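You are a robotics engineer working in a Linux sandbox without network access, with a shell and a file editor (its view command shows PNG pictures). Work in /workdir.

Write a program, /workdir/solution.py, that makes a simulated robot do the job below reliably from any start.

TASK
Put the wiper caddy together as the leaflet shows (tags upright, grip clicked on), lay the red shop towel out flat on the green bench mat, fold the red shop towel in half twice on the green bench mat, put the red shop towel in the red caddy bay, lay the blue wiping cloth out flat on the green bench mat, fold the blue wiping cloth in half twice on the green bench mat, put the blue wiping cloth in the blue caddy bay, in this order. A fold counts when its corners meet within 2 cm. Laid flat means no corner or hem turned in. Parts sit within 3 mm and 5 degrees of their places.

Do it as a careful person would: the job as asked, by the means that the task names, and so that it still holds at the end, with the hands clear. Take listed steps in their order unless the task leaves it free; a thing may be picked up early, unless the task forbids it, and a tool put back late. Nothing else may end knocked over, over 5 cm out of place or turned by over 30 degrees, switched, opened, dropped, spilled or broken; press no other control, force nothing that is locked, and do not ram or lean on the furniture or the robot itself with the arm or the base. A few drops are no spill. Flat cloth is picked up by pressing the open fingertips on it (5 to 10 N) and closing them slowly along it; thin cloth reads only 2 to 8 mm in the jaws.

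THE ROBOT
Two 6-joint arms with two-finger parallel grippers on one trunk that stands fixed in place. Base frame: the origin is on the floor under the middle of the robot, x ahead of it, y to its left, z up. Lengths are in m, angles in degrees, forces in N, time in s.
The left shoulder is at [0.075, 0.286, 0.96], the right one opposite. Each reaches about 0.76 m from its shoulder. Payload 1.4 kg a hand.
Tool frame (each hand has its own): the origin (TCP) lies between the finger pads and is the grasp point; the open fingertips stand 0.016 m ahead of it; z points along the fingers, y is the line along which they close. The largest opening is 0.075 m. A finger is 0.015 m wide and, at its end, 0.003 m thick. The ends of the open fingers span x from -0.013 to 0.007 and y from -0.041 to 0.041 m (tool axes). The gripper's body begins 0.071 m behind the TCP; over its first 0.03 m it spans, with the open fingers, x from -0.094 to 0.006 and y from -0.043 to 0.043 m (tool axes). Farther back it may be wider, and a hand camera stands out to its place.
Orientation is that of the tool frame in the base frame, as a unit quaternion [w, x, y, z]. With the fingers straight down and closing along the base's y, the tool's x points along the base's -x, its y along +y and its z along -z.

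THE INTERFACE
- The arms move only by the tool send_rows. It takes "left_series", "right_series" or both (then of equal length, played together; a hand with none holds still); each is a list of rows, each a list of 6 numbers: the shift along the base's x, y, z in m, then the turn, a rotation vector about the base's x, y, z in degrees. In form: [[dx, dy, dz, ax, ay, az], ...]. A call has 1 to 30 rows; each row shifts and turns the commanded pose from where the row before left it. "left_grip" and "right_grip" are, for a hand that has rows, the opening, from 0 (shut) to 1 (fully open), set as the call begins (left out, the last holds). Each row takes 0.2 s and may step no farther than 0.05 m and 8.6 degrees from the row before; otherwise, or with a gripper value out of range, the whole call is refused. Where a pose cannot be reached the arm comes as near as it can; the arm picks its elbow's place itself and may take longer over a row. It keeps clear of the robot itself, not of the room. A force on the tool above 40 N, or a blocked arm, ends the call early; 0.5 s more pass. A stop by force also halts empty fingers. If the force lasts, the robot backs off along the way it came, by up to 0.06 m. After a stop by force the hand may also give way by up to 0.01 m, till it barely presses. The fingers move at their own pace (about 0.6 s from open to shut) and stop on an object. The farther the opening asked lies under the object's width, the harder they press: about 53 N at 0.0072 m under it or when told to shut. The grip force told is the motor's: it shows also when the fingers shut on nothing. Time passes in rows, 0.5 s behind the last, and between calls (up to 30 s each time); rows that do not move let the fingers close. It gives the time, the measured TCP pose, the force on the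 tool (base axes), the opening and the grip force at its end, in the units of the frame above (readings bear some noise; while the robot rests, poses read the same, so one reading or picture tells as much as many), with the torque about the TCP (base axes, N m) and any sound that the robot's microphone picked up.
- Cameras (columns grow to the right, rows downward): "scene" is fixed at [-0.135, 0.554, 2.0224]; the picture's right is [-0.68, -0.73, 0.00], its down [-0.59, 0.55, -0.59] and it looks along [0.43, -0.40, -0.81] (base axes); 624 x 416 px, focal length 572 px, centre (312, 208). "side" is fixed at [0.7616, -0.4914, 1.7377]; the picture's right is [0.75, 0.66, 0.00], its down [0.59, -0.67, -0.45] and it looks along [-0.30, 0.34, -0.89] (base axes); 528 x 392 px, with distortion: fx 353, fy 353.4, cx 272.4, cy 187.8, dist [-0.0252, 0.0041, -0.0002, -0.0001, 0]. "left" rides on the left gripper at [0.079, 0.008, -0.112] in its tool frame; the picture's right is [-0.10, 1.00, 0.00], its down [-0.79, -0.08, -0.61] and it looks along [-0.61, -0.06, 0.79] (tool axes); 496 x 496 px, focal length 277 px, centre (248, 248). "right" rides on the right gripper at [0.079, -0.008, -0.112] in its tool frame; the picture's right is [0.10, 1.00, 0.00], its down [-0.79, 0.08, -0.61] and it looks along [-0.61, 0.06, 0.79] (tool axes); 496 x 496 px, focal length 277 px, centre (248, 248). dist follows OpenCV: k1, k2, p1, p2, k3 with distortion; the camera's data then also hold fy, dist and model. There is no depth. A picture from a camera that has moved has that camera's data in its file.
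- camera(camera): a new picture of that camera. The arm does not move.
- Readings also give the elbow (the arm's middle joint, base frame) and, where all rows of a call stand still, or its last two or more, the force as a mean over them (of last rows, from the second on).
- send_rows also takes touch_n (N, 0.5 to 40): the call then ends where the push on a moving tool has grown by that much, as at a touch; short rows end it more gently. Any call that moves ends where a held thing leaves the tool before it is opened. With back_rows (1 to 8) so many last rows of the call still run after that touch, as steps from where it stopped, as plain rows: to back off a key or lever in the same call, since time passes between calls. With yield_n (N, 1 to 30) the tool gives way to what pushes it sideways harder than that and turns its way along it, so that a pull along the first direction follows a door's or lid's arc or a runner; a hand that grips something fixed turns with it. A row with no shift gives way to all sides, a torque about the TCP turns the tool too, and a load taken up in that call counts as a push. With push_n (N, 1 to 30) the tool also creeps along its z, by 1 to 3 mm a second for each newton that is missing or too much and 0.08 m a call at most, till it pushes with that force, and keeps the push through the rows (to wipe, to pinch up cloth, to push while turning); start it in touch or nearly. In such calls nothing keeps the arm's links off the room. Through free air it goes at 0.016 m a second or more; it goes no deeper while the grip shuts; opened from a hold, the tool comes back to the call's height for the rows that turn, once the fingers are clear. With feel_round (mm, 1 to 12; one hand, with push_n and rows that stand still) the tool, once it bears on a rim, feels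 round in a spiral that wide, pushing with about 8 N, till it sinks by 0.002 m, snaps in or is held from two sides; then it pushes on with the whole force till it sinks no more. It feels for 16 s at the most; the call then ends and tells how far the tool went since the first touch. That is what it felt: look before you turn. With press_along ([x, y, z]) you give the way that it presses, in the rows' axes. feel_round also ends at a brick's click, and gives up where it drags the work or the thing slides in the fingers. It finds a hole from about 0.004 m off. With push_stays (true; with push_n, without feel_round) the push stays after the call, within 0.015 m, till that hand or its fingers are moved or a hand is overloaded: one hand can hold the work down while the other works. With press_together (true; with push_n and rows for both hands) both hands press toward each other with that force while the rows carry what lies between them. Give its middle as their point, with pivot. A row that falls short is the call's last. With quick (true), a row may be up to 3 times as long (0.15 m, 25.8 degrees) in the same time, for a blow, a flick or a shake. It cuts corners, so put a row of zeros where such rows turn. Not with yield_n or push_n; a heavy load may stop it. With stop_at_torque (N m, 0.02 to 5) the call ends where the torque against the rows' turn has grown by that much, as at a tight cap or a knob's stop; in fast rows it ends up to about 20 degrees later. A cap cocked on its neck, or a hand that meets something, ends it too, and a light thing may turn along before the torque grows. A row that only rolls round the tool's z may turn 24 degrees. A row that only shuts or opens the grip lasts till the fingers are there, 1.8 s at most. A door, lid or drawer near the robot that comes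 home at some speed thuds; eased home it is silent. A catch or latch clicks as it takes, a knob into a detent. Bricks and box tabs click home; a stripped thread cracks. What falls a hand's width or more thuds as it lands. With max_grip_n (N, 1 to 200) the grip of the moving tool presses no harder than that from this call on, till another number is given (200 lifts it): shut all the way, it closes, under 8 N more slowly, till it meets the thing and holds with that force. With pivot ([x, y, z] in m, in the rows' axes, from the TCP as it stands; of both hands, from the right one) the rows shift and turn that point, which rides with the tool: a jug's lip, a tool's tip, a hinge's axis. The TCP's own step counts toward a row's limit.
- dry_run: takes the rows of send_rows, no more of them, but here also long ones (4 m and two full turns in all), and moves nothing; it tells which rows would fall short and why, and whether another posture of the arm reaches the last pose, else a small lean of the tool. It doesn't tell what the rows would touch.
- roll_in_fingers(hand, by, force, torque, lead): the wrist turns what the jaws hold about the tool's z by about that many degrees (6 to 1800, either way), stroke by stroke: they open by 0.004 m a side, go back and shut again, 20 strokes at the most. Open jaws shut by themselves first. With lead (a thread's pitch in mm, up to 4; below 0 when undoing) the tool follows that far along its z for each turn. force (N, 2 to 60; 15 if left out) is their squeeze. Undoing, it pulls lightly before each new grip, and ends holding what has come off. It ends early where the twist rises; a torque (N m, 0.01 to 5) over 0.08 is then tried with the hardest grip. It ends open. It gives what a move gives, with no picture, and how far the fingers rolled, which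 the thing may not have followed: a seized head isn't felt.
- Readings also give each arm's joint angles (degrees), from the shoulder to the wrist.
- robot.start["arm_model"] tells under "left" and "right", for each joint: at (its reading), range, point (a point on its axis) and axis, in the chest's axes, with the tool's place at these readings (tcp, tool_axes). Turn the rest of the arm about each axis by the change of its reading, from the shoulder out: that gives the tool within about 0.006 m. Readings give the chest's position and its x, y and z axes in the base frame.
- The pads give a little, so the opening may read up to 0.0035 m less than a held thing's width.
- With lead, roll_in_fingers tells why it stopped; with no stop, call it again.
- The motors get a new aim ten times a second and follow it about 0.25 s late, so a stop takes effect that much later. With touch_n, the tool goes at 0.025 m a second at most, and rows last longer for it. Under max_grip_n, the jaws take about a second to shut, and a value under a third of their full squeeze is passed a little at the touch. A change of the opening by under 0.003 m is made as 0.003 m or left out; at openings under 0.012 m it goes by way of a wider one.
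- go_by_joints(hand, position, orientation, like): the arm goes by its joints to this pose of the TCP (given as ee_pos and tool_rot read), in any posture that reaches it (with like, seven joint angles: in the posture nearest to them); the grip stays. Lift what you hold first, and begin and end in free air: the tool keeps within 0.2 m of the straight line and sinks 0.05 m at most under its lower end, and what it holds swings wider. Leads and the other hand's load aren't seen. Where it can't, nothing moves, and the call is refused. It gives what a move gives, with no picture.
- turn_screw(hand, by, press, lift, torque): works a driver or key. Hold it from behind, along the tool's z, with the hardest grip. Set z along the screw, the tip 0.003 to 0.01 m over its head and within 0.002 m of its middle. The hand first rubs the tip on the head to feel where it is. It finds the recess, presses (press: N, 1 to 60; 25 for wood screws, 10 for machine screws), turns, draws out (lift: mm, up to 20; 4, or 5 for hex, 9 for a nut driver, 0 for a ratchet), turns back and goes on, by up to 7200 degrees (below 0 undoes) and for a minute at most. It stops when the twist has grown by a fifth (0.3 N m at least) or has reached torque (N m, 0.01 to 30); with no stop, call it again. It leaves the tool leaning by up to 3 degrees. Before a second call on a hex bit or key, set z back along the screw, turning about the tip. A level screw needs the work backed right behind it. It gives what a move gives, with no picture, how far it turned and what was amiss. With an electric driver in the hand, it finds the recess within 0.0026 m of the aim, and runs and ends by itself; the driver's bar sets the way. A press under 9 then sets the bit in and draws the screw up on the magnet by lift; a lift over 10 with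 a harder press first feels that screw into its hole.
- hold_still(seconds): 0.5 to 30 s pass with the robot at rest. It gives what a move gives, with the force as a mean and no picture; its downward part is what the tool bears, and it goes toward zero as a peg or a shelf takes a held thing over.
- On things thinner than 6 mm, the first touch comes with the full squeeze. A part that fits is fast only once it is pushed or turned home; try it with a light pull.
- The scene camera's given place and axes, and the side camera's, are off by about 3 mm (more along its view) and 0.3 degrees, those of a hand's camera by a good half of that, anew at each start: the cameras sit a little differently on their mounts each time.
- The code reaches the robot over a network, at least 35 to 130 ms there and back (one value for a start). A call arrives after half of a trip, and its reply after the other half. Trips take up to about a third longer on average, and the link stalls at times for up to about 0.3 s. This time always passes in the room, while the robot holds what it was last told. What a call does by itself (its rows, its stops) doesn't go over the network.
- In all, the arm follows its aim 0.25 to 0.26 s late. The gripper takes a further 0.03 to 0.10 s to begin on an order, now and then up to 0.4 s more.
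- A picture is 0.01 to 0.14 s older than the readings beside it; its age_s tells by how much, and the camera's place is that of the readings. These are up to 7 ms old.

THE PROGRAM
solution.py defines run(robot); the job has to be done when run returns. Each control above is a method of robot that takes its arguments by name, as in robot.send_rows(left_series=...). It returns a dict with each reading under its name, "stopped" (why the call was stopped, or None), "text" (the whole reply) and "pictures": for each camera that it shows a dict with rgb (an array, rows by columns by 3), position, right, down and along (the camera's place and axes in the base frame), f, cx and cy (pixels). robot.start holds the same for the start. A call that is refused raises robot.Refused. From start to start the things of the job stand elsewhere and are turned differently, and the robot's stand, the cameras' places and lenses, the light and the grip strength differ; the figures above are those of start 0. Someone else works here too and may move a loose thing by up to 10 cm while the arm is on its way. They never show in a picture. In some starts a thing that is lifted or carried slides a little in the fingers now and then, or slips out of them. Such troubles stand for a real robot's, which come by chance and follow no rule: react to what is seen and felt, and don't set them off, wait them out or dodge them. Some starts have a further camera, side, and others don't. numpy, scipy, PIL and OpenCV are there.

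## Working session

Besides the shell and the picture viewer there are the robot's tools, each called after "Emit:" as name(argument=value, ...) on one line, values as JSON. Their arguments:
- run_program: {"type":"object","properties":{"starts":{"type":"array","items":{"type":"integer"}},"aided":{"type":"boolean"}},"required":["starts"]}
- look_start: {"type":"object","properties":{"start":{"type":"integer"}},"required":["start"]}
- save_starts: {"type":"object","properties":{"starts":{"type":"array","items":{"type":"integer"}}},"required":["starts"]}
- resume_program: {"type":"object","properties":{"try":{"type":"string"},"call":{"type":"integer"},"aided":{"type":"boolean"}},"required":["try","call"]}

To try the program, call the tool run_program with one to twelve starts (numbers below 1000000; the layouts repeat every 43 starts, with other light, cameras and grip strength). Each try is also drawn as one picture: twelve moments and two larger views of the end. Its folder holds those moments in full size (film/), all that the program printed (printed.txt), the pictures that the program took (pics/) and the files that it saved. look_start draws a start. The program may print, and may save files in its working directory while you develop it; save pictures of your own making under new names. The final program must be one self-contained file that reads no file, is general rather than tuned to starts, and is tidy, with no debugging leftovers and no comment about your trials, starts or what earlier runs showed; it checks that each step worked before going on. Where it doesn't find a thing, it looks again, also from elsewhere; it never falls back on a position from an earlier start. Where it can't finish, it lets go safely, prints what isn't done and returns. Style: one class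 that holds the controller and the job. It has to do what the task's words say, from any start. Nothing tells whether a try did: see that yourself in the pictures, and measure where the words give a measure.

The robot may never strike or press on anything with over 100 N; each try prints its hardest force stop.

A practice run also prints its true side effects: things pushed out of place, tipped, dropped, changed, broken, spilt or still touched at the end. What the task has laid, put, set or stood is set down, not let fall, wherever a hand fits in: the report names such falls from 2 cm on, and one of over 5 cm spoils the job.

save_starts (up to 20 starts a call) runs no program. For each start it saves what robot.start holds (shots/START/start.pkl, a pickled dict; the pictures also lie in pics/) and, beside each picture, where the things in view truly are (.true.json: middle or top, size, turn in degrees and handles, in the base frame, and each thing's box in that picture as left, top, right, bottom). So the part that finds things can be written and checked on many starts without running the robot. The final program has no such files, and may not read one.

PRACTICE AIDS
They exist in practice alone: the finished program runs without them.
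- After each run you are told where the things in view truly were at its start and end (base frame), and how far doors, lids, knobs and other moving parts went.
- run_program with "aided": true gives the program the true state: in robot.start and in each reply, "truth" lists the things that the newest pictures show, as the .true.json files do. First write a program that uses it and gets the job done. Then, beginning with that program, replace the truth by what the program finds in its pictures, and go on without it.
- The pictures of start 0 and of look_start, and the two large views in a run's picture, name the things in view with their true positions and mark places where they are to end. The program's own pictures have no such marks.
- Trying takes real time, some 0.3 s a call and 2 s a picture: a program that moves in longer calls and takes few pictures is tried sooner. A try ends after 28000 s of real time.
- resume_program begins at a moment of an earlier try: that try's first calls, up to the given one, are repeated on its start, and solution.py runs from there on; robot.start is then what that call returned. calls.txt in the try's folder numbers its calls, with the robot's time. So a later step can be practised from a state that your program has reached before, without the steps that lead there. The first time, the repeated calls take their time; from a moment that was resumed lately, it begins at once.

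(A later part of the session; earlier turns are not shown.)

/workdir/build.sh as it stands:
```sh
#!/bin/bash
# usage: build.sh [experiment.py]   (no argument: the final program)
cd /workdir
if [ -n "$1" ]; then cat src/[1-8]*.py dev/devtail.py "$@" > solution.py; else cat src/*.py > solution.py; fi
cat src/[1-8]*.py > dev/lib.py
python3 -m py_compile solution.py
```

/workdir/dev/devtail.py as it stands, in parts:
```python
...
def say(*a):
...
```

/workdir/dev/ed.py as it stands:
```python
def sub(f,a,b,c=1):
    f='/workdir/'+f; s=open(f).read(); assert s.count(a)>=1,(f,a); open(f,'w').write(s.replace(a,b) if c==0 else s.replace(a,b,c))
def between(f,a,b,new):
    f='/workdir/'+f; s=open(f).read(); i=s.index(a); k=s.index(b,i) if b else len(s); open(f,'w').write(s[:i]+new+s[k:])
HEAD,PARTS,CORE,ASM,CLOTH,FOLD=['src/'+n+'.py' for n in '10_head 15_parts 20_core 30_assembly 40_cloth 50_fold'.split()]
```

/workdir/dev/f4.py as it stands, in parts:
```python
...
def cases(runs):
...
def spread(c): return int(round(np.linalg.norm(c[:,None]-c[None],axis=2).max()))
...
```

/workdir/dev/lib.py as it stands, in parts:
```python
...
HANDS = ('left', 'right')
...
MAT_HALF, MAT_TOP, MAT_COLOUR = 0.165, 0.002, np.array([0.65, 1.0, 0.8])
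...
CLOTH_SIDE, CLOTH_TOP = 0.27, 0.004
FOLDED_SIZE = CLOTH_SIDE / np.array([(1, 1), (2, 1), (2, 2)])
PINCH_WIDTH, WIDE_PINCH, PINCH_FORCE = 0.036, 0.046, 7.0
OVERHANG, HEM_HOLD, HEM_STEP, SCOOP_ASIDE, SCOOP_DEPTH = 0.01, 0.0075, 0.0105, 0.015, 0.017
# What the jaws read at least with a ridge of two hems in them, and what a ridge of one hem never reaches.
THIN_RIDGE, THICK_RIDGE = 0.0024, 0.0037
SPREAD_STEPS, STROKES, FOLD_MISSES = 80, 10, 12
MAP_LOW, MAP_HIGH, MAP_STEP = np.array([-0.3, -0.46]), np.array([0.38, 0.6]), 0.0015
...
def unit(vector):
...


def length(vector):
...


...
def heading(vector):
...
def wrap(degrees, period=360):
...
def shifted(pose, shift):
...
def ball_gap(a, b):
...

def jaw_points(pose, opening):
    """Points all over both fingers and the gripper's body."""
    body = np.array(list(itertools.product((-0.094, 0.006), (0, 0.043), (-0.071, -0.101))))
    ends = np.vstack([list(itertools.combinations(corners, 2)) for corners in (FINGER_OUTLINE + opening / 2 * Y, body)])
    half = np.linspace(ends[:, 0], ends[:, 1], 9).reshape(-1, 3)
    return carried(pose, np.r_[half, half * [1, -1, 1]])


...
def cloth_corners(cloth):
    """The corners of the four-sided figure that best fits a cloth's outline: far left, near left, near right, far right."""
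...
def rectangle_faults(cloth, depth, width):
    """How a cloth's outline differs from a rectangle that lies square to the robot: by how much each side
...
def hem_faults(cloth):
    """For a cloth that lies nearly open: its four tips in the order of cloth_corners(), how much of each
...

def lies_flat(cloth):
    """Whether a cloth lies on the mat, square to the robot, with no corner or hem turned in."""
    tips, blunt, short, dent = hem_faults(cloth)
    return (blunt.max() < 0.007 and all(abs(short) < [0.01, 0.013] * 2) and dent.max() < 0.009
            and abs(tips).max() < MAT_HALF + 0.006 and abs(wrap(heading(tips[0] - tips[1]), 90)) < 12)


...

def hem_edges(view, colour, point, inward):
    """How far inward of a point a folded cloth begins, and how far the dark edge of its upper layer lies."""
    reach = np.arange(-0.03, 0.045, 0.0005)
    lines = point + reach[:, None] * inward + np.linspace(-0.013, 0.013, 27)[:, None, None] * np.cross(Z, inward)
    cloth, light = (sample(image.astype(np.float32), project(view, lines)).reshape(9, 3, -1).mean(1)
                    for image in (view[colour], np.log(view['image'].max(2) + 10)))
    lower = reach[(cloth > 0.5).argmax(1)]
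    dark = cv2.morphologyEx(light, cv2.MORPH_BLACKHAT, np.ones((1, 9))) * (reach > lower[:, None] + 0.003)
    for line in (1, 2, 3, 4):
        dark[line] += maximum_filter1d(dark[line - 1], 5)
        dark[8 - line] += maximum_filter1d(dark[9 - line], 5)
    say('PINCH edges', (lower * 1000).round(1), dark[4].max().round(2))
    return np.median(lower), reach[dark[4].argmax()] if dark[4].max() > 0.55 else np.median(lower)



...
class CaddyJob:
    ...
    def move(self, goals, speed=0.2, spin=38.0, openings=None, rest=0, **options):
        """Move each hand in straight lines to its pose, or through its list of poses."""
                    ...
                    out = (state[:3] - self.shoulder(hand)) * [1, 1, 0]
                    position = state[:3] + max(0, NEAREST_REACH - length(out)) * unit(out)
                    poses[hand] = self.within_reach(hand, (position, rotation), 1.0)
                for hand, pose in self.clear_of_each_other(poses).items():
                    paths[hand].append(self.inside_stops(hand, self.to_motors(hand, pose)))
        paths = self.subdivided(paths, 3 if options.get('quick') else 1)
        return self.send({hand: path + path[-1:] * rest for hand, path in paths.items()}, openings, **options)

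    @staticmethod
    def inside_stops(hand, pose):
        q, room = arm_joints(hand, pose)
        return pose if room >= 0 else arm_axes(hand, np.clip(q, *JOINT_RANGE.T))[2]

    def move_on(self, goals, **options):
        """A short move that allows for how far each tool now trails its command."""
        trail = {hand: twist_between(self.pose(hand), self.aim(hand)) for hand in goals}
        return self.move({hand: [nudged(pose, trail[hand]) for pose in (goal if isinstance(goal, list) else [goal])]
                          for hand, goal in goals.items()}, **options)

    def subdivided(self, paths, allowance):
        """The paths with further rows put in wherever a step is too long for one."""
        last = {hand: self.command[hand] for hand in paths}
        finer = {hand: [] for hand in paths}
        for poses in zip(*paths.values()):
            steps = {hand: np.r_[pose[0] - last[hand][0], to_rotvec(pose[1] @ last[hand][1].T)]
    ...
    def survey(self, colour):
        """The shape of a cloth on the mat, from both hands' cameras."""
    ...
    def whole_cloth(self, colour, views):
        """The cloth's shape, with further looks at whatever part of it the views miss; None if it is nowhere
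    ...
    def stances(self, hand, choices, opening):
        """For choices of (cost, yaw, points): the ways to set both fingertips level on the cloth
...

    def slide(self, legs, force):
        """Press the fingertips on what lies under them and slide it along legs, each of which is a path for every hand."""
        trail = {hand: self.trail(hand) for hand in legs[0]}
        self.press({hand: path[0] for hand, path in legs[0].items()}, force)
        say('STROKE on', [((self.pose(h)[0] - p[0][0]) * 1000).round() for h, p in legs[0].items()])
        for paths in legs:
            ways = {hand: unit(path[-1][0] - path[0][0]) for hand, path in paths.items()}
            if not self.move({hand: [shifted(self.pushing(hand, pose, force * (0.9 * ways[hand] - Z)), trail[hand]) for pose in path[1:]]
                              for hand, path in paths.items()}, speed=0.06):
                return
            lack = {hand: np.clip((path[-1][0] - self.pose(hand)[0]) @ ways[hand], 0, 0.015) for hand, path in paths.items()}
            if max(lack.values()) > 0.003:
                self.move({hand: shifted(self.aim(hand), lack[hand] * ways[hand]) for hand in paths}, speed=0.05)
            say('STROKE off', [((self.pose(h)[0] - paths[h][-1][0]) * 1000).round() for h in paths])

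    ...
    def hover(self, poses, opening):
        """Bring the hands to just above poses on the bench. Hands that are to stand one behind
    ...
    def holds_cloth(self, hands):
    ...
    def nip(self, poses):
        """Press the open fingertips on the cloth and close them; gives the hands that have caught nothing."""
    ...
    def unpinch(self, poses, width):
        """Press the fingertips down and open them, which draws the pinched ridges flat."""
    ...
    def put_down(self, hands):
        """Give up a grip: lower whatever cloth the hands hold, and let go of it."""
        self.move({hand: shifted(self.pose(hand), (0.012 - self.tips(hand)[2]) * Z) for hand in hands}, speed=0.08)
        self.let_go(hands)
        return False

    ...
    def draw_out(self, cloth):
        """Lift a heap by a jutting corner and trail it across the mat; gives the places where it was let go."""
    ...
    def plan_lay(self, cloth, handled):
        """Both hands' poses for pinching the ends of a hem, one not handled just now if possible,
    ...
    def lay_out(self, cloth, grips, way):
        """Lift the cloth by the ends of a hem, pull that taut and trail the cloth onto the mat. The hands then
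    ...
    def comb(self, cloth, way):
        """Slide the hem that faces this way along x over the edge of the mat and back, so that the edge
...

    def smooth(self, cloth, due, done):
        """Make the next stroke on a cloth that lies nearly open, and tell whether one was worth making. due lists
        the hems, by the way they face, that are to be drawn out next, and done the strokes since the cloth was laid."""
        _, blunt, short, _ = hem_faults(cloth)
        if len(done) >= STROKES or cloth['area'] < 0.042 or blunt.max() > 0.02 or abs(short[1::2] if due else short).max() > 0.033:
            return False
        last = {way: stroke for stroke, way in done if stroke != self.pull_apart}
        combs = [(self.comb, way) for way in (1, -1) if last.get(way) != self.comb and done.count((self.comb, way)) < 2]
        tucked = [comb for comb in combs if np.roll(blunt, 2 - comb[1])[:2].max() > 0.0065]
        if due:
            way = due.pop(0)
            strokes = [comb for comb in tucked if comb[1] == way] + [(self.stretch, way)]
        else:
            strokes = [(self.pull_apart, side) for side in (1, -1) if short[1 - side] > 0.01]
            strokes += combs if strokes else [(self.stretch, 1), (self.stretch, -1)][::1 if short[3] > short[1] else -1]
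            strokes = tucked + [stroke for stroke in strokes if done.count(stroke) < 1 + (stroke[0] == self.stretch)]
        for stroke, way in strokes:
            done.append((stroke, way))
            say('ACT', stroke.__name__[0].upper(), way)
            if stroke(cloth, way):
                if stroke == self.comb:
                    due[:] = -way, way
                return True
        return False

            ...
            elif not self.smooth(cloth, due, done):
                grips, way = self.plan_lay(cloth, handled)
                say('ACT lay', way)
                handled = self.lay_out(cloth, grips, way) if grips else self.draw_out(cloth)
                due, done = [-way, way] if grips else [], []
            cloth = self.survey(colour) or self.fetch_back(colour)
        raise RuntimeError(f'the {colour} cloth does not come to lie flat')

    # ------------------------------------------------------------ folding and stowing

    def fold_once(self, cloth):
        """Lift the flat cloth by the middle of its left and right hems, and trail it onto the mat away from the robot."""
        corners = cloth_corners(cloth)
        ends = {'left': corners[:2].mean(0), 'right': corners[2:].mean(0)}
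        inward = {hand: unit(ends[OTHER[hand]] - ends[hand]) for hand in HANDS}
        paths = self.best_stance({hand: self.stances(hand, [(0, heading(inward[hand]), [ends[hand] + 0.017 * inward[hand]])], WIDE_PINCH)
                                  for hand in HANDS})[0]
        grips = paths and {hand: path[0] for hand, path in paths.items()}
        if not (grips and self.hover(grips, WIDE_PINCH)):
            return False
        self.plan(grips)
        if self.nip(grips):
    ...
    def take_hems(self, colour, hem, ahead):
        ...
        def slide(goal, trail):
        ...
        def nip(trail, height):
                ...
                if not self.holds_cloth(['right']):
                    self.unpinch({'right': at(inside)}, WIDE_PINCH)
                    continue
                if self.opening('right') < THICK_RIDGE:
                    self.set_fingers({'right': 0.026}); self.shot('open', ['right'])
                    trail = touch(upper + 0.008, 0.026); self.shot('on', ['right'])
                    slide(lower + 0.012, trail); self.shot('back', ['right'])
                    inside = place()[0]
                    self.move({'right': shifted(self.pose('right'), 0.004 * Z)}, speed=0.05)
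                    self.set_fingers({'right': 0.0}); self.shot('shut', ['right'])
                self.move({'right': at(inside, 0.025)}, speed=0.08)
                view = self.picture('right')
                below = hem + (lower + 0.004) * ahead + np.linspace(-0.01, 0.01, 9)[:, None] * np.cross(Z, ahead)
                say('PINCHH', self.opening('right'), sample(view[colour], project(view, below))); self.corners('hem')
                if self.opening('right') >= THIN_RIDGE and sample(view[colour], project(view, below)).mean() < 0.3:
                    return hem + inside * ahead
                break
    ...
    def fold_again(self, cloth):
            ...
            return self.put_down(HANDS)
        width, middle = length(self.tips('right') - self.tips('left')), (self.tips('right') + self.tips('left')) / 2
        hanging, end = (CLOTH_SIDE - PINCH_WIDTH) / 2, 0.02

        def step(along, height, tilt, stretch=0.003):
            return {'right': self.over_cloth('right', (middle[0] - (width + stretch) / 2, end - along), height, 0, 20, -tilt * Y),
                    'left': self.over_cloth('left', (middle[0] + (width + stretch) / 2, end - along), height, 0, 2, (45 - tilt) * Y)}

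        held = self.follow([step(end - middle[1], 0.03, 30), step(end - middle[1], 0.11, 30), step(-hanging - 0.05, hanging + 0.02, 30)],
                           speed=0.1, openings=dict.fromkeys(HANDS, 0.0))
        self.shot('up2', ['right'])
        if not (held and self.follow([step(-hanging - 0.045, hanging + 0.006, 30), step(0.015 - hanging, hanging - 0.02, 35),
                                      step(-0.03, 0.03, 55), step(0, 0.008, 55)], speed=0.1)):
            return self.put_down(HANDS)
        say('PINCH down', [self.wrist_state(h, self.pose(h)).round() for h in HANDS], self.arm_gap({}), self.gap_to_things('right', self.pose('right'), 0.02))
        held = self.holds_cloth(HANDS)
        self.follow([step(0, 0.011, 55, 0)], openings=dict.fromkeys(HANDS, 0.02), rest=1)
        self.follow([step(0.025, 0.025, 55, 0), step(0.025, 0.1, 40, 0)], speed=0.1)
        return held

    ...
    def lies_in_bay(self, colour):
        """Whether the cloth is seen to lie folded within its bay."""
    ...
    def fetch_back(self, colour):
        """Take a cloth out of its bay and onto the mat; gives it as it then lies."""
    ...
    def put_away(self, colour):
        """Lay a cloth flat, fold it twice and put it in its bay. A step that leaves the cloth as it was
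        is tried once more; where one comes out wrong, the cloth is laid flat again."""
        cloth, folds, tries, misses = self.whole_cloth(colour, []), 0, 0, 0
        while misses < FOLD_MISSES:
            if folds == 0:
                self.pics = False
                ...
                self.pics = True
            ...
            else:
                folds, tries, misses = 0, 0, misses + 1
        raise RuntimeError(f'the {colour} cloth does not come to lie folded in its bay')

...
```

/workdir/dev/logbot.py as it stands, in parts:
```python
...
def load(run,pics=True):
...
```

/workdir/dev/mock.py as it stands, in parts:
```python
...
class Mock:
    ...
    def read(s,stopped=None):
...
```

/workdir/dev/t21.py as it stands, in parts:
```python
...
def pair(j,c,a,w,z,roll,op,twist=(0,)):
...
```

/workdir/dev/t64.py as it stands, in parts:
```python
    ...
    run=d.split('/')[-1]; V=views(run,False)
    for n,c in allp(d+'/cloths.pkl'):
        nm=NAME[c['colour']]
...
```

```bash
cd /workdir; cat dev/devtail.py; cat dev/f3.py; cat dev/f4.py; python3 dev/f4.py 056 | head -70
```

```text
# ======================= development harness (not part of the final program)
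import sys, pickle, time, os, traceback, builtins
sys.path.insert(0, '/workdir/dev')
from logbot import Log
np.set_printoptions(precision=4, suppress=True, linewidth=200)
cv2.setNumThreads(1)
def say(*a):
    with open('dev.txt', 'a') as f: builtins.print(*a, file=f)
class Dev(CaddyJob):
    def __init__(self, robot):
        self.robot = Log(robot); self.reading = robot.start
        if 'right' in robot.start['pictures'] and 'left' in robot.start['pictures']: super().__init__(self.robot)
        self.t0 = time.time(); os.makedirs('st', exist_ok=True)
    def state(self): return {k: v for k, v in self.__dict__.items() if k not in ('robot', 'reading', 't0', 'overview')}
    def mark(self, name=''):
        pickle.dump(self.state(), open('st/%04d.pkl' % self.robot.n, 'wb')); say('### MARK', name, 'call', self.robot.n, 'real %.0f' % (time.time() - self.t0), 'sim', self.reading.get('time'))
    def restore(self, run, call):
        self.__dict__.update(pickle.load(open('/workdir/runs/%s/st/%04d.pkl' % (run, call), 'rb'))); self.robot.n = call; self.overview = []; self.__dict__.setdefault('parts', {}); self.__dict__.setdefault('leaflet', (np.array([0.25,0,0.0]), turn(Y,30))); self.__dict__.setdefault('gains', {n: np.ones(3, np.float32) for n in ('left','right','scene','side')})
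    def send(self, paths, openings=None, **options):
        t = time.time(); goal = {h: p[-1] for h, p in paths.items()}; ok = super().send(paths, openings, **options); r = self.reading
        who = [f.name for f in traceback.extract_stack()[:-1] if f.name not in ('send', 'move', 'shift', 'set_fingers')][-1]
        say(self.robot.n, who, '%dr %.0fs t=%.0f' % (len(next(iter(paths.values()))), time.time() - t, r['time']), *['| %s %s e%s F%s op %.1f/%.0f' % (h[0], (self.pose(h)[0] * 1000).round(1).tolist(), ((self.read_pose(h)[0] - goal[h][0]) * 1000).round(1).tolist(), r[h + '_ft_force'], r[h + '_opening'] * 1000, r[h + '_grip_force']) for h in paths], options or '', '' if ok else 'STOP %s' % r['stopped'])
        extra = [l for l in r['text'].split('\n') if not l.startswith(('time', 'left_', 'right_', 'chest', 'left joints', 'right joints', 'stops so far'))]
        if extra: say('    >>', extra)
        return ok
    def picture(self, name):
        view = super().picture(name); view['n'] = self.robot.n; self.keep(view); return view
    def keep(self, view):
        with open('views.pkl', 'ab') as f: pickle.dump(dict({k: v for k, v in view.items() if not (isinstance(v, np.ndarray) and v.size > 1000)}, gain=self.gains[view['name']], bench=self.bench, caddy=self.caddy, truth=dict(self.robot.truth), hands={h: (self.pose(h), self.opening(h)) for h in HANDS}), f)
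    def look(self, hand):
        before = self.pose(hand); view = super().look(hand); self.keep(view)
        say(self.robot.n, 'look', hand, 'support', view['support'], 'innov', ((view['tool'][0] - before[0]) * 1000).round(1), np.degrees(to_rotvec(view['tool'][1] @ before[1].T)).round(2), '' if not self.caddy else 'caddy %s %.2f' % ((self.caddy[0][:2] * 1000).round(1), heading(self.caddy[1][:, 0])))
        return view
    def true(self, name, key='centre'):
        return np.array(self.robot.truth[name][key]) - np.array(self.robot.truth['green bench mat']['top']) + MAT_TOP * Z
    def report(self, name, held=None):
        self.picture('right')
        t = self.robot.truth; n = {'grip': 'carry grip'}.get(name, name); o = ''
        if 'wiper caddy' in t:
            c = t['wiper caddy']; R = turn(Z, c['yaw'] + 90); p = R.T @ (np.array(t[n]['centre']) - c['centre']) + [0, 0.004, 0.025 - PART_SIZE[name][2] / 2] - PART_SEAT[name][0]
            o = 'true %s yaw %.0f tilt %s caddy %s' % ((turn(Z, -PART_SEAT[name][1]) @ p * 1000).round(0), wrap(t[n].get('yaw', 0) - c['yaw'] - 90 - PART_SEAT[name][1], 180), t[n].get('tilt'), (self.true('wiper caddy')[:2] * 1000 - [40, -301]).round())
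        if held:
            b = compose(inverse(self.seat_of(name)), compose(self.pose('right'), held)); o += ' belief %s %s' % ((b[0] * 1000).round(1), np.degrees(to_rotvec(b[1])).round(1))
        say('REPORT', self.robot.n, name, o)
NAME = {'red': 'red shop towel', 'blue': 'blue wiping cloth'}
def _plan(self, P): pickle.dump((self.seen_n, P), open('plans.pkl', 'ab'))
def _shot(self, t, cams=('left',)):
    if not self.pics: return
    for h in cams: self.picture(h)
    self.corners(t)
def _corners(self, t):
    c = self.true(self.nm, 'own_corners'); say('HANG', t, (c*1000).round().astype(int).tolist(), np.sort(length(c[:, None] - c[None])[np.triu_indices(4, 1)] * 1000).round())
def _whole(self, colour, views):
    n0 = self.robot.n; cloth = CaddyJob.whole_cloth(self, colour, views); self.nm = NAME[colour]; self.seen_n = self.robot.n
    if cloth:
        cloth['ns'] = [v['n'] for v in views]; pickle.dump((self.robot.n, cloth), open('cloths.pkl', 'ab'))
        try: f = [np.round(x * 1000).astype(int).tolist() for x in (rectangle_faults(cloth, 0, 0) if cloth['area'] < 0.045 else hem_faults(cloth)[1:])]
        except Exception as e: f = repr(e)
        say('TOP', self.robot.n, colour, '%.4f' % cloth['area'], self.robot.truth.get(self.nm, {}).get('lies_open'), f, 't=%.0f' % self.reading['time'])
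        if self.nm in self.robot.truth: self.corners('top')
        self.mark('seen')
    return cloth
Dev.plan, Dev.shot, Dev.corners, Dev.whole_cloth = _plan, _shot, _corners, _whole
Dev.pics = False; Dev.seen_n = 0; Dev.random = np.random.default_rng(0); Dev.H = 0.014; Dev.sweep = 0.014; Dev.tilt = 7; Dev.fol = 0.028
Dev.deep = 0.017
Dev.wanted = 0.012; Dev.taut = 0.003; Dev.slack = 0.004; Dev.sweep = 0.045; Dev.spans = (0.075, 0.0); Dev.back = 0.055; Dev.empty_bays = ['red', 'blue']
def _truly(self, name):
    n = {'grip': 'carry grip'}.get(name, name); t = self.robot.truth.get(n)
    return t and 'true %s yaw %s tilt %s' % (self.true(n).round(3), t.get('yaw'), t.get('tilt'))
Dev.truly = _truly
Dev.hemlean = 20; Dev.w1 = 0.042; Dev.w2 = 0.036; Dev.back = 0.01
Dev.wide = 0.036
import sys,glob,re,numpy as np
np.set_printoptions(linewidth=200)
for run in sys.argv[1:]:
  for d in sorted(glob.glob('/workdir/runs/%s_start*'%run),key=lambda d:int(d.split('start')[1])):
    L=open(d+'/dev.txt').read().split('\n'); act=None; prev=None; top=None; extra=''
    for i,l in enumerate(L):
        w=l.split()
        if l.startswith('ACT') and w[1] not in('miss','lost'): act=w[1]; extra=''; prev=top
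        if l.startswith('ACT') and w[1] in('miss','lost'): extra+=w[1]
        if l.startswith('PINCHH'): extra+=' H%.1f/%d'%(float(w[1])*1000,l.split('[')[1].count('1'))
        if l.startswith('PINCHS'): extra+=' S%.1f'%(float(w[1])*1000)
        if l.startswith('TOP'): top=(w[1],l[l.index('[['):l.index(' t=')].replace(' ','') if '[[' in l else l)
        if l.startswith('HANG') and w[1] in('top','bay') and act in('fold1','fold2','stow'):
            c=np.array(eval(l[l.index('[['):l.index(']]')+2])); D=np.sort(np.linalg.norm(c[:,None]-c[None],axis=2)[np.triu_indices(4,1)]).round().astype(int)
            nxt=next((x.split()[1] for x in L[i:] if x.startswith('ACT')),'-')
            if act=='fold1':
                c=c[np.argsort(c[:,1])]; print(d[-3:],top[0],'F1',D[:2],'R',c[1]-c[0],'L',c[3]-c[2],top[1],extra,'->',nxt,' from',prev[1])
            else: print(d[-3:],top[0],'   F2' if act=='fold2' else '      BAY',D[-2:],top[1] if act=='fold2' else '',extra,'->',nxt)
            act=None
import sys,glob,re,numpy as np
np.set_printoptions(linewidth=200)
def cases(runs):
  for run in runs:
    for d in sorted(glob.glob('/workdir/runs/%s_start*'%run),key=lambda d:int(d.split('start')[1])):
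      L=open(d+'/dev.txt').read().split('\n'); act=None; last=None; case=None
      for i,l in enumerate(L):
        w=l.split()
        if l.startswith('ACT') and w[1] not in('miss','lost'):
            act=w[1]
            if act=='fold1':
                if case: yield case
                c=last[1]; o=np.argsort(c[:,1]); r=o[:2][np.argsort(c[o[:2],0])]; lf=o[2:][np.argsort(c[o[2:],0])]
                order=[r[0],r[1],lf[1],lf[0]]   # R-top(near), R-bottom(far), L-bottom, L-top
                case={'d':d,'flat':c[order],'nflat':last[0],'fflat':last[2]}
        if l.startswith('TOP'): n=int(w[1]); f=eval(l[l.index('[['):l.index(' t=')]) if '[[' in l else None; area=float(w[3])
        if l.startswith('HANG'):
            c=np.array(eval(l[l.index('[['):l.index(']]')+2]))
            if w[1]=='top': last=(n,c,f)
            if case and act in('fold1','fold2','stow'):
                k=act if w[1]=='top' else w[1]; case[k]=c[order]; case['n'+k]=n; case['f'+k]=f; case['a'+k]=area
                if w[1] in('top','bay'): act=None
      if case: yield case
def spread(c): return int(round(np.linalg.norm(c[:,None]-c[None],axis=2).max()))
def rel(c): return ' '.join('%3d,%3d,%2d'%tuple(p) for p in (c-np.r_[np.median(c,0)[:2],0]).round())
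if __name__=='__main__':
  for c in cases(sys.argv[1:]):
    if 'fold2' in c and spread(c['fold2'])<60:
        s=c['fold1']; print(c['d'][-3:],c['nfold2'],'F1 top-bot R %3d,%3d,%3d L %3d,%3d,%3d'%(*(s[0]-s[1]),*(s[3]-s[2])),'| F2',spread(c['fold2']),'\t',rel(c['fold2']),'| bay %d\t'%spread(c['bay'])+rel(c['bay']) if 'bay' in c else '')
305 576 F1 top-bot R  17,-10,  4 L   2,-17, -6 | F2 40 	   1,  9, 8   1,  4,10  -1, -4,20  -5,-31, 8 
307 379 F1 top-bot R  -2, -2,  2 L  -1, -4,  0 | F2 13 	  -6, -4, 3   4,  0, 4  -4,  6,10   4,  0,11 | bay 16	 -6, -5, 5   6,  3, 5  -6,  2,15   6, -2,15
307 546 F1 top-bot R  -4,  5, 11 L   2,  5,  1 | F2 21 	  11, -4, 3  -9,  4, 3  -2, -2,16   2,  2,13 | bay 17	  6, -8, 5  -8,  2, 5  -2,  0,16   2,  0,14
308 338 F1 top-bot R   2,  0, 10 L -12,  4, -4 | F2 10 	   0, -6, 3   2,  0, 5   0,  2, 9  -4,  0, 9 | bay 16	-10, -8, 5   0,  2, 8   0,  1,14   0, -1,15
312 571 F1 top-bot R   2, -4,  0 L   0, -1,  2 | F2 26 	  -2, -3, 4  14,  3, 3   2,  5, 3 -10,-10, 3 
314 350 F1 top-bot R  -1, -1,  2 L  -5, -3,  0 | F2 12 	   1, -4, 3   2,  1, 4  -6,  4, 9  -1, -1,10 | bay 12	 -4, -6, 5   0,  0, 9   0,  4,12   2,  0,13
314 549 F1 top-bot R   3,  0,  4 L  -2, -7,  0 | F2 14 	   2, -2, 3  -2, -4,15  -2,  8,13   6,  2,14 | bay 21	-10,-10, 5   0,  4,10   0,  4,12  10, -4,12
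315 282 F1 top-bot R   0,  1,  2 L  -1,  2,  3 | F2 11 	   4, -4, 3   4,  0, 4  -4,  0, 7  -4,  0,10 | bay 12	  2, -5, 5   2,  1, 9  -2,  1,12  -4, -1,14
315 548 F1 top-bot R -13,-15,  5 L  -4, -6,  1 | F2 29 	   4, -6, 3  12,  8, 7  -4,  6, 3  -4,-16, 8 | bay 26	 -2, -4, 6  14,  4,20   2, 12,21  -2,-12,14
321 289 F1 top-bot R   2,  4, 12 L   4,  1,  1 | F2 16 	   5, -6, 3  -2,  0, 3  -8,  2, 8   2,  0, 9 | bay 16	 -2, -8, 5   2,  0, 6  -2,  1,11  10,  0,12
321 455 F1 top-bot R  -1, -1,  2 L   6, -6,  0 | F2 24 	   1, -7, 5  12,  7, 3  -2,  7,10  -1,-12, 9 | bay 25	 -8, -8,10  10, 10, 5  -1,  8,14   1, -8,10
323 373 F1 top-bot R   2,  9,  6 L  -3, 16, 13 | F2 17 	  10,  0, 3   4,  4, 7  -4,  0, 4  -4,  0,14 
323 485 F1 top-bot R   2,  4,  2 L   5,  4,  6 | F2 25 	   9, -6, 3   5,  6, 6  -5,  6, 3 -15, -8,11 | bay 19	  2, -6, 5   4,  6,12  -2,  6,11 -10, -6,17
323 690 F1 top-bot R   4, -4, -1 L -31,  5, -9 | F2 38 	  -4,-17, 3  -2, -5, 3   2,  5,13   8, 18, 9 | bay 37	 -8,-23, 8   2,-10, 5  -2, 14, 9   8, 10,12
324 574 F1 top-bot R   3,  0, 19 L -14, -8, 19 | F2 30 	   1,-18, 3  -1,  6, 8   5,  8,20  -1, -6,23 | bay 25	 -4, -2, 5   0,  8,17   8,  2,26   0,-10,22
```

```bash
cd /workdir; cat > dev/t67.py <<'E'
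import sys,re,numpy as np
from f4 import *
for c in cases(sys.argv[1:]):
    if 'fold2' in c and spread(c['fold2'])<60:
        L=open(c['d']+'/dev.txt').read().split('\n')
        i=max(k for k,l in enumerate(L) if l.startswith('TOP %d '%c['nfold2']))
        a=max(k for k in range(i) if L[k].startswith('PINCH inner')); b=min(k for k in range(a,i) if L[k].startswith('PINCHH'))
        o=[]
        for l in L[a-4:b]:
            m=re.match(r'\d+ (\w+) .*\| r \[(.*?)\] .*op ([\d.]+)',l)
            if m: o.append('%s%.0f'%(m.group(1)[:2],float(m.group(2).split(',')[2])))
        f=c['fold2']; s=c['fold1']
        extra=((f[1,1]+f[2,1])-(f[0,1]+f[3,1]))/2; pre=((s[2,1]-s[1,1])-(s[3,1]-s[0,1]))/2
        print(c['d'][-3:],c['nfold2'],'spread',spread(c['fold2']),'outer short %.0f (strip %.0f)'%(extra,pre),' '.join(o),L[a].split()[2],L[b].split()[1])
E
cd dev; python3 t67.py 055 056
```

```text
258 323 spread 17 outer short 7 (strip -4) ni22 ni22 ni26 ta44 0.0045 0.0045
259 213 spread 15 outer short 7 (strip 0) ni21 ni21 ni27 ta43 0.0039 0.0039
260 285 spread 27 outer short 12 (strip 1) ni24 ni24 ni27 ta27 to33 pr26 sl25 sl26 sl26 ta28 ta29 ta43 0.0033 0.004
261 411 spread 20 outer short 10 (strip 3) ni24 ni23 ni27 ta43 0.0037 0.0037
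266 172 spread 13 outer short 4 (strip 0) ni21 ni21 ni26 ta26 to34 pr23 sl24 sl23 ta25 ta25 ta43 0.0018 0.0038
274 332 spread 33 outer short 10 (strip 2) ni21 ni21 ni23 ta37 0.0041 0.0041
275 240 spread 16 outer short 6 (strip 0) ni22 ni22 ni26 ta42 0.0045 0.0045
277 217 spread 10 outer short 4 (strip -1) ni21 ni21 ni26 ta27 to34 pr24 sl23 sl24 ta25 ta26 ta43 0.0025 0.0052
277 384 spread 9 outer short 4 (strip -0) ni22 ni22 ni25 ta42 0.0054 0.0054
283 215 spread 32 outer short 15 (strip -2) ni24 ni24 ni26 ta28 to33 pr25 sl25 sl25 sl25 ta27 ta27 ta43 0.0023 0.008
285 278 spread 18 outer short 8 (strip 6) ni22 ni22 ni25 ta24 to35 pr24 sl25 sl25 ta26 ta26 ta42 0.0018 0.004
285 485 spread 32 outer short 17 (strip -1) ni22 ni22 ni24 ta43 0.004 0.004
305 576 spread 40 outer short 11 (strip 4) ni20 ni20 ni27 ta29 to36 pr21 sl21 sl21 ta24 ta29 ta46 0.0023 0.0035
307 379 spread 13 outer short 4 (strip 1) ni23 ni23 ni27 ta29 to35 pr24 sl25 sl24 ta27 ta28 ta45 0.0027 0.0033
307 546 spread 21 outer short 1 (strip 0) ni22 ni23 ni28 ta41 0.0042 0.0042
308 338 spread 10 outer short 4 (strip -2) ni21 ni20 ni24 ta24 to33 pr22 sl23 sl23 ta25 ta25 ta43 0.0031 0.0057
312 571 spread 26 outer short 10 (strip -2) ni21 ni21 ni29 ta30 to34 pr22 sl23 sl23 ta25 ta25 ta45 0.0027 0.0037
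314 350 spread 12 outer short 5 (strip 1) ni21 ni21 ni26 ta26 to33 pr22 sl23 sl23 ta25 ta26 ta43 0.0019 0.0032
314 549 spread 14 outer short 2 (strip 4) ni21 ni21 ni25 ta26 to33 pr22 sl22 sl23 ta24 ta24 ta42 0.0034 0.0036
315 282 spread 11 outer short 2 (strip -0) ni24 ni24 ni26 ta26 to35 pr26 sl26 sl26 sl26 ta28 ta28 ta43 0.0018 0.0029
315 548 spread 29 outer short 18 (strip -4) ni24 ni24 ni26 ta25 to32 pr25 sl26 sl26 ta27 ta27 ta40 0.0016 0.0029
321 289 spread 16 outer short 4 (strip 2) ni21 ni21 ni26 ta28 to36 pr23 sl23 sl23 ta26 ta26 ta44 0.0028 0.0032
321 455 spread 24 outer short 16 (strip 2) ni21 ni21 ni27 ta29 to37 pr23 sl23 sl23 ta27 ta28 ta45 0.0024 0.0036
323 373 spread 17 outer short 2 (strip -4) ni24 ni24 ni27 ta26 to34 pr25 sl25 sl25 ta27 ta27 ta44 0.002 0.0026
323 485 spread 25 outer short 14 (strip 0) ni24 ni24 ni27 ta27 to35 pr26 sl25 sl25 sl25 ta28 ta29 ta44 0.0032 0.0035
323 690 spread 38 outer short -0 (strip -4) ni24 ni23 ni24 ta24 to32 pr25 sl25 sl25 ta27 ta26 ta42 0.0017 0.0029
324 574 spread 30 outer short 18 (strip 4) ni24 ni24 ni27 ta42 0.0056 0.0056
```

```bash
cd /workdir; cat > dev/t68.py <<'E'
import sys,re,numpy as np
from f4 import *
for c in cases(sys.argv[1:]):
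    if 'fold2' in c and spread(c['fold2'])<60:
        f=c['fold2']; o=[]
        for k in ('fold1','open','on','back','hem','spine'):
            if k in c: s=c[k]; o.append('%s %3.0f(%3.0f)'%(k,((s[2,1]-s[1,1])-(s[3,1]-s[0,1]))/2,s[2,1]-s[1,1]))
            else: o.append(' '*(len(k)+9))
        s=c['up2']; o.append('up %3.0f'%((s[0,2]+s[3,2]-s[1,2]-s[2,2])/2))
        print(c['d'][-3:],c['nfold2'],'%2d'%spread(f),' '.join(o),'end %.0f'%(((f[1,1]+f[2,1])-(f[0,1]+f[3,1]))/2), c['ffold2'][0][:2])
E
cd dev; python3 t68.py 055 056
```

```text
258 323 17 fold1  -4(268) open  -2(267) on  -2(267) back  -2(269) hem   0(234) spine  -2(232) up   6 end 7 [132, 143]
259 213 15 fold1   0(274) open   5(270) on   5(270) back   4(270) hem   7(240) spine   8(234) up  10 end 7 [148, 152]
260 285 27 fold1   1(277) open   2(246) on   2(246) back   2(246) hem  10(240) spine  10(239) up  12 end 12 [142, 142]
261 411 20 fold1   3(276)                                         hem  10(237) spine  10(237) up  14 end 10 [141, 144]
266 172 13 fold1   0(277) open  -0(248) on  -0(248) back  -1(248) hem   0(244) spine   0(238) up   6 end 4 [137, 136]
274 332 33 fold1   2(275)                                         hem   4(243) spine   4(240) up   8 end 10 [139, 135]
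275 240 16 fold1   0(276)                                         hem   0(246) spine   2(243) up   5 end 6 [141, 142]
277 217 10 fold1  -1(274) open  -3(248) on  -2(248) back  -4(248) hem  -2(241) spine  -2(240) up   2 end 4 [138, 133]
277 384  9 fold1  -0(273)                                         hem   0(240) spine   0(241) up   5 end 4 [133, 137]
283 215 32 fold1  -2(269) open  -0(241) on  -0(241) back  -1(242) hem   4(233) spine   6(229) up  12 end 15 [150, 143]
285 278 18 fold1   6(278) open   4(247) on   3(247) back   2(247) hem   4(246) spine   5(243) up  10 end 8 [134, 135]
285 485 32 fold1  -1(276) open  12(272) on  12(272) back  12(272) hem  15(241) spine  14(236) up  18 end 17 [160, 162]
305 576 40 fold1   4(272) open   3(234) on   3(234) back   1(234) hem   4(214) spine   2(222) up  12 end 11 [137, 150]
307 379 13 fold1   1(274) open   1(245) on   1(245) back  -2(245) hem  -0(240) spine   0(239) up   5 end 4 [145, 138]
307 546 21 fold1   0(276)                                         hem   0(240) spine   2(238) up   6 end 1 [129, 138]
308 338 10 fold1  -2(269) open  -0(245) on  -0(245) back  -5(245) hem  -2(243) spine  -2(239) up   4 end 4 [135, 139]
312 571 26 fold1  -2(272) open   2(243) on   2(243) back  -1(245) hem   6(242) spine   4(231) up  10 end 10 [156, 151]
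314 350 12 fold1   1(275) open   2(249) on   1(249) back   1(249) hem   2(243) spine   6(238) up   7 end 5 [141, 134]
314 549 14 fold1   4(276) open   0(245) on   0(245) back  -1(245) hem   0(241) spine   2(238) up  12 end 2 [137, 132]
315 282 11 fold1  -0(277) open  -0(248) on  -0(248) back  -3(248) hem  -2(242) spine  -2(240) up   4 end 2 [140, 134]
315 548 29 fold1  -4(263) open  -6(233) on  -6(233) back  -5(233) hem   6(228) spine  10(227) up  28 end 18 [146, 140]
321 289 16 fold1   2(272) open   2(245) on   2(245) back   0(245) hem   1(242) spine   2(238) up   8 end 4 [134, 138]
321 455 24 fold1   2(274) open   8(241) on   8(241) back   4(242) hem  15(234) spine  13(235) up  19 end 16 [141, 141]
323 373 17 fold1  -4(263) open  -0(241) on  -0(241) back  -4(241) hem   0(237) spine  -2(233) up   2 end 2 [151, 135]
323 485 25 fold1   0(274) open   2(243) on   2(243) back   2(243) hem  14(242) spine  14(240) up  16 end 14 [141, 145]
323 690 38 fold1  -4(257) open  -4(239) on  -4(239) back  -5(239) hem  -3(236) spine  -1(232) up   6 end -0 [139, 143]
324 574 30 fold1   4(266)                                         hem   5(238) spine   7(238) up  18 end 18 [126, 144]
```

```bash
cd /workdir; cp -r src bak/src_056; cat > /tmp/e.py <<'E'
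from ed import *
# B
sub(HEAD,'''def jaw_points(''','''def arms_apart(left, right, gap):
    """Whether the arms' balls keep a gap, and neither is hooked behind the other."""
    return all(ball_gap((left[0] + aside * Y, left[1]), right) > gap - aside / 8 for aside in (0, 0.04, 0.08, 0.12))


def jaw_points(''')
between(CLOTH,'    @staticmethod\n    def best_stance','    def slide(','''    @staticmethod
    def best_stance(stances, gap=0.03):
        """Of each hand's stances the cheapest that keep the arms apart: their poses (None if there are none) and cost."""
        for left, right in sorted(itertools.product(stances['left'], stances['right']), key=lambda pair: pair[0][0] + pair[1][0]):
            if all(arms_apart(*balls, gap) for balls in zip(left[2], right[2])):
                return {'left': left[1], 'right': right[1]}, left[0] + right[0]
        return None, np.inf

''')
sub(CLOTH,'''        self.move({hand: shifted(self.pose(hand), (0.012 - self.tips(hand)[2]) * Z) for hand in hands}, speed=0.08)
''','''        if any(self.holds_cloth([hand]) for hand in hands):
            self.move({hand: shifted(self.pose(hand), (0.012 - self.tips(hand)[2]) * Z) for hand in hands}, speed=0.08)
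''')
# C, E
between(HEAD,'def lies_flat(','def hem_edges(','''def lies_flat(cloth, slack):
    """Whether a cloth lies on the mat, square to the robot, with no corner or hem turned in."""
    tips, blunt, short, dent = hem_faults(cloth)
    return (blunt.max() < BLUNT + slack / 2 and all(abs(short) - slack < [SHORT_HEM, 0.011] * 2) and dent.max() < 0.008 + slack / 2
            and abs(tips).max() < MAT_HALF + 0.006 and abs(wrap(heading(tips[0] - tips[1]), 90)) < 12)


def lies_folded(cloth, folds, slack):
    """Whether a cloth lies square on the mat with the outline that it has after so many clean folds."""
    sides, missing, dent = rectangle_faults(cloth, *FOLDED_SIZE[folds])
    return (sides.min() > -0.008 - slack and all(sides - slack < LONG_SIDES[folds]) and all(missing - slack < MISSING_CORNERS[folds])
            and dent < 0.0075 + slack and abs(cloth['outline']).max() < MAT_HALF + 0.005 + slack)


''')
sub(HEAD,'''FOLDED_SIZE = CLOTH_SIDE / np.array([(1, 1), (2, 1), (2, 2)])
''','''BLUNT, SHORT_HEM = 0.006, 0.006
# After one fold and after two: the size, and by how much its sides may be too long and its corners missing.
FOLDED_SIZE = {1: (CLOTH_SIDE / 2, CLOTH_SIDE), 2: (CLOTH_SIDE / 2, CLOTH_SIDE / 2)}
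LONG_SIDES = {1: (0.011, 0.011, 0.011, 0.011), 2: (0.0105, 0.005, 0.012, 0.011)}
MISSING_CORNERS = {1: (0.012, 0.0095, 0.0095, 0.012), 2: (0.011, 0.0075, 0.012, 0.013)}
''')
sub(HEAD,'SPREAD_STEPS, STROKES, FOLD_MISSES = 80, 10, 12','SPREAD_STEPS, STROKES, FOLD_MISSES = 80, 12, 12')
sub(FOLD,'''        corners = cloth_corners(cloth)
        ends = {'left': corners[:2].mean(0), 'right': corners[2:].mean(0)}''','''        tips = hem_faults(cloth)[0]
        ends = {'left': tips[:2].mean(0), 'right': tips[2:].mean(0)}''')
# D, A
between(FOLD,'    def smooth(','    # ------------------------------------------------------------ folding and stowing','''    def crimp(self, cloth, corner):
        """Pinch a ridge across a corner and draw it flat again, which takes an upward curl out of it;
        tells whether the hand could do that."""
        corners, hand = cloth_corners(cloth), HANDS[corner // 2]
        inward = unit(corners[corner - 2] - corners[corner])
        route = [corners[corner] + depth * inward for depth in (0.055, 0.025)]
        for _, (start, pose), _ in self.stances(hand, [(abs(off) / 30, heading(inward) + square + off, route)
                                                       for square in (90, -90) for off in range(-30, 31, 15)], 0.03)[:1]:
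            self.plan({hand: pose})
            if self.hover({hand: start}, 0.022):
                self.move({hand: shifted(pose, 0.008 * Z)}, speed=0.08)
                self.nip({hand: pose})
                self.unpinch({hand: pose}, 0.03)
                return True
        return False

    def smooth(self, cloth, due, done):
        """Make the next stroke on a cloth that lies nearly open, and tell whether one was worth making. due lists
        the hems, by the way they face, that are to be drawn out next, and done the strokes since the cloth was laid."""
        _, blunt, short, _ = hem_faults(cloth)
        if len(done) >= STROKES or cloth['area'] < 0.042 or blunt.max() > 0.02 or abs(short[1::2] if due else short).max() > 0.033:
            return False
        turned_in = {corner: way for corner, way in enumerate((1, -1, -1, 1)) if blunt[corner] > BLUNT + 0.0005}
        last = {way: stroke for stroke, way in done if stroke in (self.comb, self.stretch)}
        combs = [(self.comb, way) for way in (1, -1) if last.get(way) != self.comb and done.count((self.comb, way)) < 2]
        tucked = [comb for comb in combs if comb[1] in turned_in.values()]
        if due:
            way = due.pop(0)
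            strokes = [comb for comb in tucked if comb[1] == way and comb not in done] + [(self.stretch, way)]
        else:
            curled = [(self.crimp, corner) for corner, way in turned_in.items()
                      if done.count((self.comb, way)) > done.count((self.crimp, corner))]
            strokes = [(self.pull_apart, side) for side in (1, -1) if short[1 - side] > SHORT_HEM]
            strokes += combs if short[::2].max() > 0.01 else [(self.stretch, 1), (self.stretch, -1)][::1 if short[3] > short[1] else -1]
            strokes = curled + tucked + [stroke for stroke in strokes if done.count(stroke) < 1 + (stroke[0] == self.stretch)]
        for stroke, way in strokes:
            done.append((stroke, way))
            say('ACT', 'K' if stroke == self.crimp else stroke.__name__[0].upper(), way)
            if stroke(cloth, way):
                if stroke == self.comb:
                    due[:] = -way, way
                return True
        return False

    def spread(self, cloth, handled):
        """Lay a cloth out flat on the mat, taking it elsewhere than at the places handled; gives it as it then lies.
        Small waves that outlast the strokes are put up with."""
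        colour, due, done = cloth['colour'], [], []
        for step in range(SPREAD_STEPS):
            if lies_flat(cloth, min(0.0007 * len(done), 0.004) + min(0.00012 * step, 0.004)):
                return cloth
            if abs(cloth['middle']).max() > MAT_HALF:
                handled, due, done = self.draw_out(cloth), [], []
            elif not self.smooth(cloth, due, done):
                grips, way = self.plan_lay(cloth, handled)
                say('ACT lay', way)
                handled = self.lay_out(cloth, grips, way) if grips else self.draw_out(cloth)
                due, done = [-way, way] if grips else [], []
            cloth = self.survey(colour) or self.fetch_back(colour)
        raise RuntimeError(f'the {colour} cloth does not come to lie flat')

''')
between(FOLD,'        cloth, folds, tries, misses = self.whole_cloth','        raise RuntimeError(f\'the {colour} cloth does not come to lie folded','''        cloth, spine, folds, again, misses = self.whole_cloth(colour, []), [], 0, True, 0
        while misses < FOLD_MISSES:
            if folds == 0:
                self.pics = False
                cloth = self.spread(cloth or self.fetch_back(colour), spine)
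                self.pics = True
            say('ACT', ('fold1', 'fold2', 'stow')[folds])
            done = (self.fold_once, self.fold_again, self.stow)[folds](cloth)
            if done and folds == 2 and self.lies_in_bay(colour):
                return
            cloth, slack = self.survey(colour), 0.0005 * misses
            if done and folds < 2 and cloth and lies_folded(cloth, folds + 1, slack):
                folds, again = folds + 1, True
            elif again and folds and cloth and lies_folded(cloth, folds, slack + 0.001):
                again, misses = False, misses + 1
            else:
                spine, folds, misses = cloth_corners(cloth)[::3] if cloth else [], 0, misses + 1
''')
# F
sub(FOLD,'step(end - middle[1], 0.11, 30), step(-hanging - 0.05, hanging + 0.02, 30)]','step(end - middle[1], 0.11, 30), step(-hanging - 0.085, hanging + 0.02, 30)]')
sub(FOLD,'''[step(-hanging - 0.045, hanging + 0.006, 30), step(0.015 - hanging, hanging - 0.02, 35),
                                      step(-0.03, 0.03, 55), step(0, 0.008, 55)]''','''[step(-hanging - 0.08, hanging + 0.006, 30), step(-hanging - 0.02, hanging - 0.02, 35),
                                      step(-0.05, 0.045, 50), step(-0.02, 0.022, 55), step(0, 0.008, 55)]''')
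# G
sub(FOLD,"shifted(self.pose('right'), 0.004 * Z)}, speed=0.05)","shifted(self.pose('right'), HEM_LIFT * Z)}, speed=0.05)")
sub(HEAD,'OVERHANG, HEM_HOLD, HEM_STEP, SCOOP_ASIDE, SCOOP_DEPTH = 0.01, 0.0075, 0.0105, 0.015, 0.017','OVERHANG, HEM_HOLD, HEM_STEP, HEM_LIFT, SCOOP_ASIDE, SCOOP_DEPTH = 0.01, 0.0075, 0.0105, 0.008, 0.015, 0.017')
E
cd dev; PYTHONPATH=.:$PYTHONPATH python3 /tmp/e.py; cd ..; ./build.sh
cat > dev/t69.py <<'E'
import sys,pickle,numpy as np
from f4 import *
from lib import *
def cl(d,n):
    f=open(d+'/cloths.pkl','rb')
    while True:
        k,c=pickle.load(f)
        if k==n: return c
for c in cases(sys.argv[2:]):
    if sys.argv[1]=='1' and 'fold1' in c and c['afold1']<0.045:
        s=c['fold1']; k=cl(c['d'],c['nfold1']); print(c['d'][-3:],c['nfold1'],int(max(length(s[0]-s[1]),length(s[2]-s[3]))),'OK ' if lies_folded(k,1,0) else '-- ',str(c['ffold1']).replace(' ',''),int(abs(k['outline']).max()*1000))
    if sys.argv[1]=='2' and 'fold2' in c and spread(c['fold2'])<60:
        k=cl(c['d'],c['nfold2']); print(c['d'][-3:],c['nfold2'],spread(c['fold2']),'OK ' if lies_folded(k,2,0) else '-- ',str(c['ffold2']).replace(' ',''),int(abs(k['outline']).max()*1000))
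E
cd dev; python3 t69.py 1 055 056 | sort -k3n; python3 t69.py 2 055 056 | sort -k3n
```

```text
275 139 2 OK  [[137,277,136,274],[1,4,3,2],4] 158
266 130 3 OK  [[135,278,139,273],[1,5,4,2],4] 154
266 303 3 OK  [[136,278,136,269],[1,5,5,1],7] 151
312 464 3 OK  [[135,275,136,273],[1,4,5,0],6] 154
315 239 3 OK  [[137,277,134,275],[1,3,3,1],5] 154
258 121 4 OK  [[135,275,132,271],[3,4,3,1],4] 156
266 375 4 OK  [[136,277,136,273],[1,4,6,1],6] 151
275 209 4 OK  [[138,275,138,276],[4,1,4,2],3] 157
277 340 4 OK  [[137,275,136,272],[1,4,8,2],5] 151
307 337 4 OK  [[136,274,138,276],[1,2,6,2],4] 153
312 532 4 OK  [[140,274,137,273],[3,5,5,2],4] 157
274 115 5 OK  [[137,273,137,276],[2,3,4,2],3] 152
277 175 5 OK  [[132,275,137,274],[2,4,5,2],4] 151
314 308 5 OK  [[139,276,138,267],[0,6,6,1],4] 153
261 380 6 OK  [[138,276,136,275],[1,5,5,3],3] 154
274 304 7 OK  [[137,276,137,276],[0,3,4,2],3] 151
276 231 7 OK  [[137,280,136,275],[1,3,3,2],3] 154
308 665 7 OK  [[139,278,138,274],[4,4,3,2],3] 156
314 507 7 OK  [[136,275,138,273],[0,3,3,1],3] 157
310 293 8 OK  [[135,272,135,277],[1,4,4,1],4] 156
321 416 8 OK  [[137,275,139,277],[1,4,7,2],5] 154
323 442 8 OK  [[138,275,137,274],[1,6,4,1],4] 153
276 397 9 OK  [[139,274,139,274],[3,5,3,2],4] 153
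258 260 11 OK  [[138,272,129,275],[0,9,3,1],7] 153
261 291 11 --  [[143,285,122,269],[4,5,7,3],5] 153
275 374 11 OK  [[137,275,137,274],[1,4,4,2],3] 156
279 405 12 OK  [[140,275,137,276],[1,3,3,2],3] 153
283 353 12 --  [[138,279,137,265],[6,12,5,1],8] 157
307 512 12 OK  [[138,280,136,273],[1,5,5,0],4] 153
321 247 12 OK  [[138,270,138,275],[1,4,3,2],3] 154
308 296 13 OK  [[133,273,138,276],[2,4,6,2],5] 153
260 238 14 --  [[136,283,135,270],[1,7,13,3],9] 151
279 303 14 OK  [[139,278,135,275],[2,4,3,1],6] 154
285 236 14 OK  [[138,278,140,272],[0,6,5,3],4] 154
324 368 14 --  [[137,285,140,274],[2,11,9,3],8] 162
279 179 18 --  [[135,282,135,276],[1,4,5,1],6] 154
310 490 19 --  [[134,280,136,273],[0,20,2,0],14] 159
285 415 20 OK  [[136,277,140,272],[4,4,3,3],3] 154
305 531 20 --  [[140,282,132,271],[5,8,10,1],8] 151
315 506 20 OK  [[138,278,137,274],[1,4,4,3],3] 157
323 331 20 OK  [[134,278,139,274],[2,7,6,1],6] 154
283 171 21 --  [[137,276,134,274],[3,10,4,0],7] 156
259 144 22 --  [[139,283,141,271],[3,5,14,3],11] 156
324 543 24 --  [[132,274,137,276],[1,13,7,3],11] 154
312 369 25 --  [[141,288,134,269],[2,6,14,6],12] 153
308 534 26 --  [[134,296,138,273],[3,19,16,8],15] 159
323 263 26 --  [[137,274,138,271],[2,13,6,0],10] 151
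311 479 30 --  [[153,271,131,270],[1,11,6,1],8] 151
308 467 31 --  [[154,279,133,276],[2,9,4,0],7] 159
323 648 32 --  [[135,260,141,273],[3,5,6,2],8] 152
324 273 33 --  [[147,285,139,276],[2,16,9,3],12] 163
277 384 9 OK  [[133,137,138,130],[2,3,6,2],4] 150
277 217 10 --  [[138,133,141,125],[4,4,5,11],8] 151
308 338 10 OK  [[135,139,134,133],[2,3,5,0],5] 150
315 282 11 OK  [[140,134,135,131],[5,3,4,1],5] 151
314 350 12 OK  [[141,134,136,128],[3,4,6,4],4] 147
266 172 13 OK  [[137,136,142,132],[8,2,5,4],6] 151
307 379 13 OK  [[145,138,133,131],[2,6,4,0],4] 151
314 549 14 --  [[137,132,133,127],[1,7,4,0],7] 147
259 213 15 --  [[148,152,131,108],[4,7,16,4],10] 151
275 240 16 --  [[141,142,133,133],[3,3,7,2],5] 154
321 289 16 OK  [[134,138,135,131],[1,3,7,1],5] 150
258 323 17 --  [[132,143,134,126],[6,6,8,1],6] 148
323 373 17 --  [[151,135,135,132],[12,4,4,1],8] 153
285 278 18 --  [[134,135,140,130],[13,4,5,5],9] 147
261 411 20 --  [[141,144,139,135],[5,3,8,7],6] 151
307 546 21 OK  [[129,138,135,133],[3,5,6,2],6] 151
321 455 24 --  [[141,141,141,131],[5,5,12,5],8] 148
323 485 25 --  [[141,145,148,130],[4,11,6,8],9] 150
312 571 26 --  [[156,151,131,122],[7,15,4,1],10] 148
260 285 27 --  [[142,142,140,123],[5,4,8,8],5] 153
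315 548 29 --  [[146,140,129,125],[9,5,10,6],7] 147
324 574 30 --  [[126,144,135,129],[4,8,11,9],8] 150
283 215 32 --  [[150,143,137,141],[11,11,4,3],10] 148
285 485 32 --  [[160,162,136,117],[15,15,8,1],12] 144
274 332 33 OK  [[139,135,139,128],[2,2,4,1],4] 148
323 690 38 --  [[139,143,147,139],[7,7,7,9],8] 160
305 576 40 --  [[137,150,136,135],[15,7,9,11],11] 153
```

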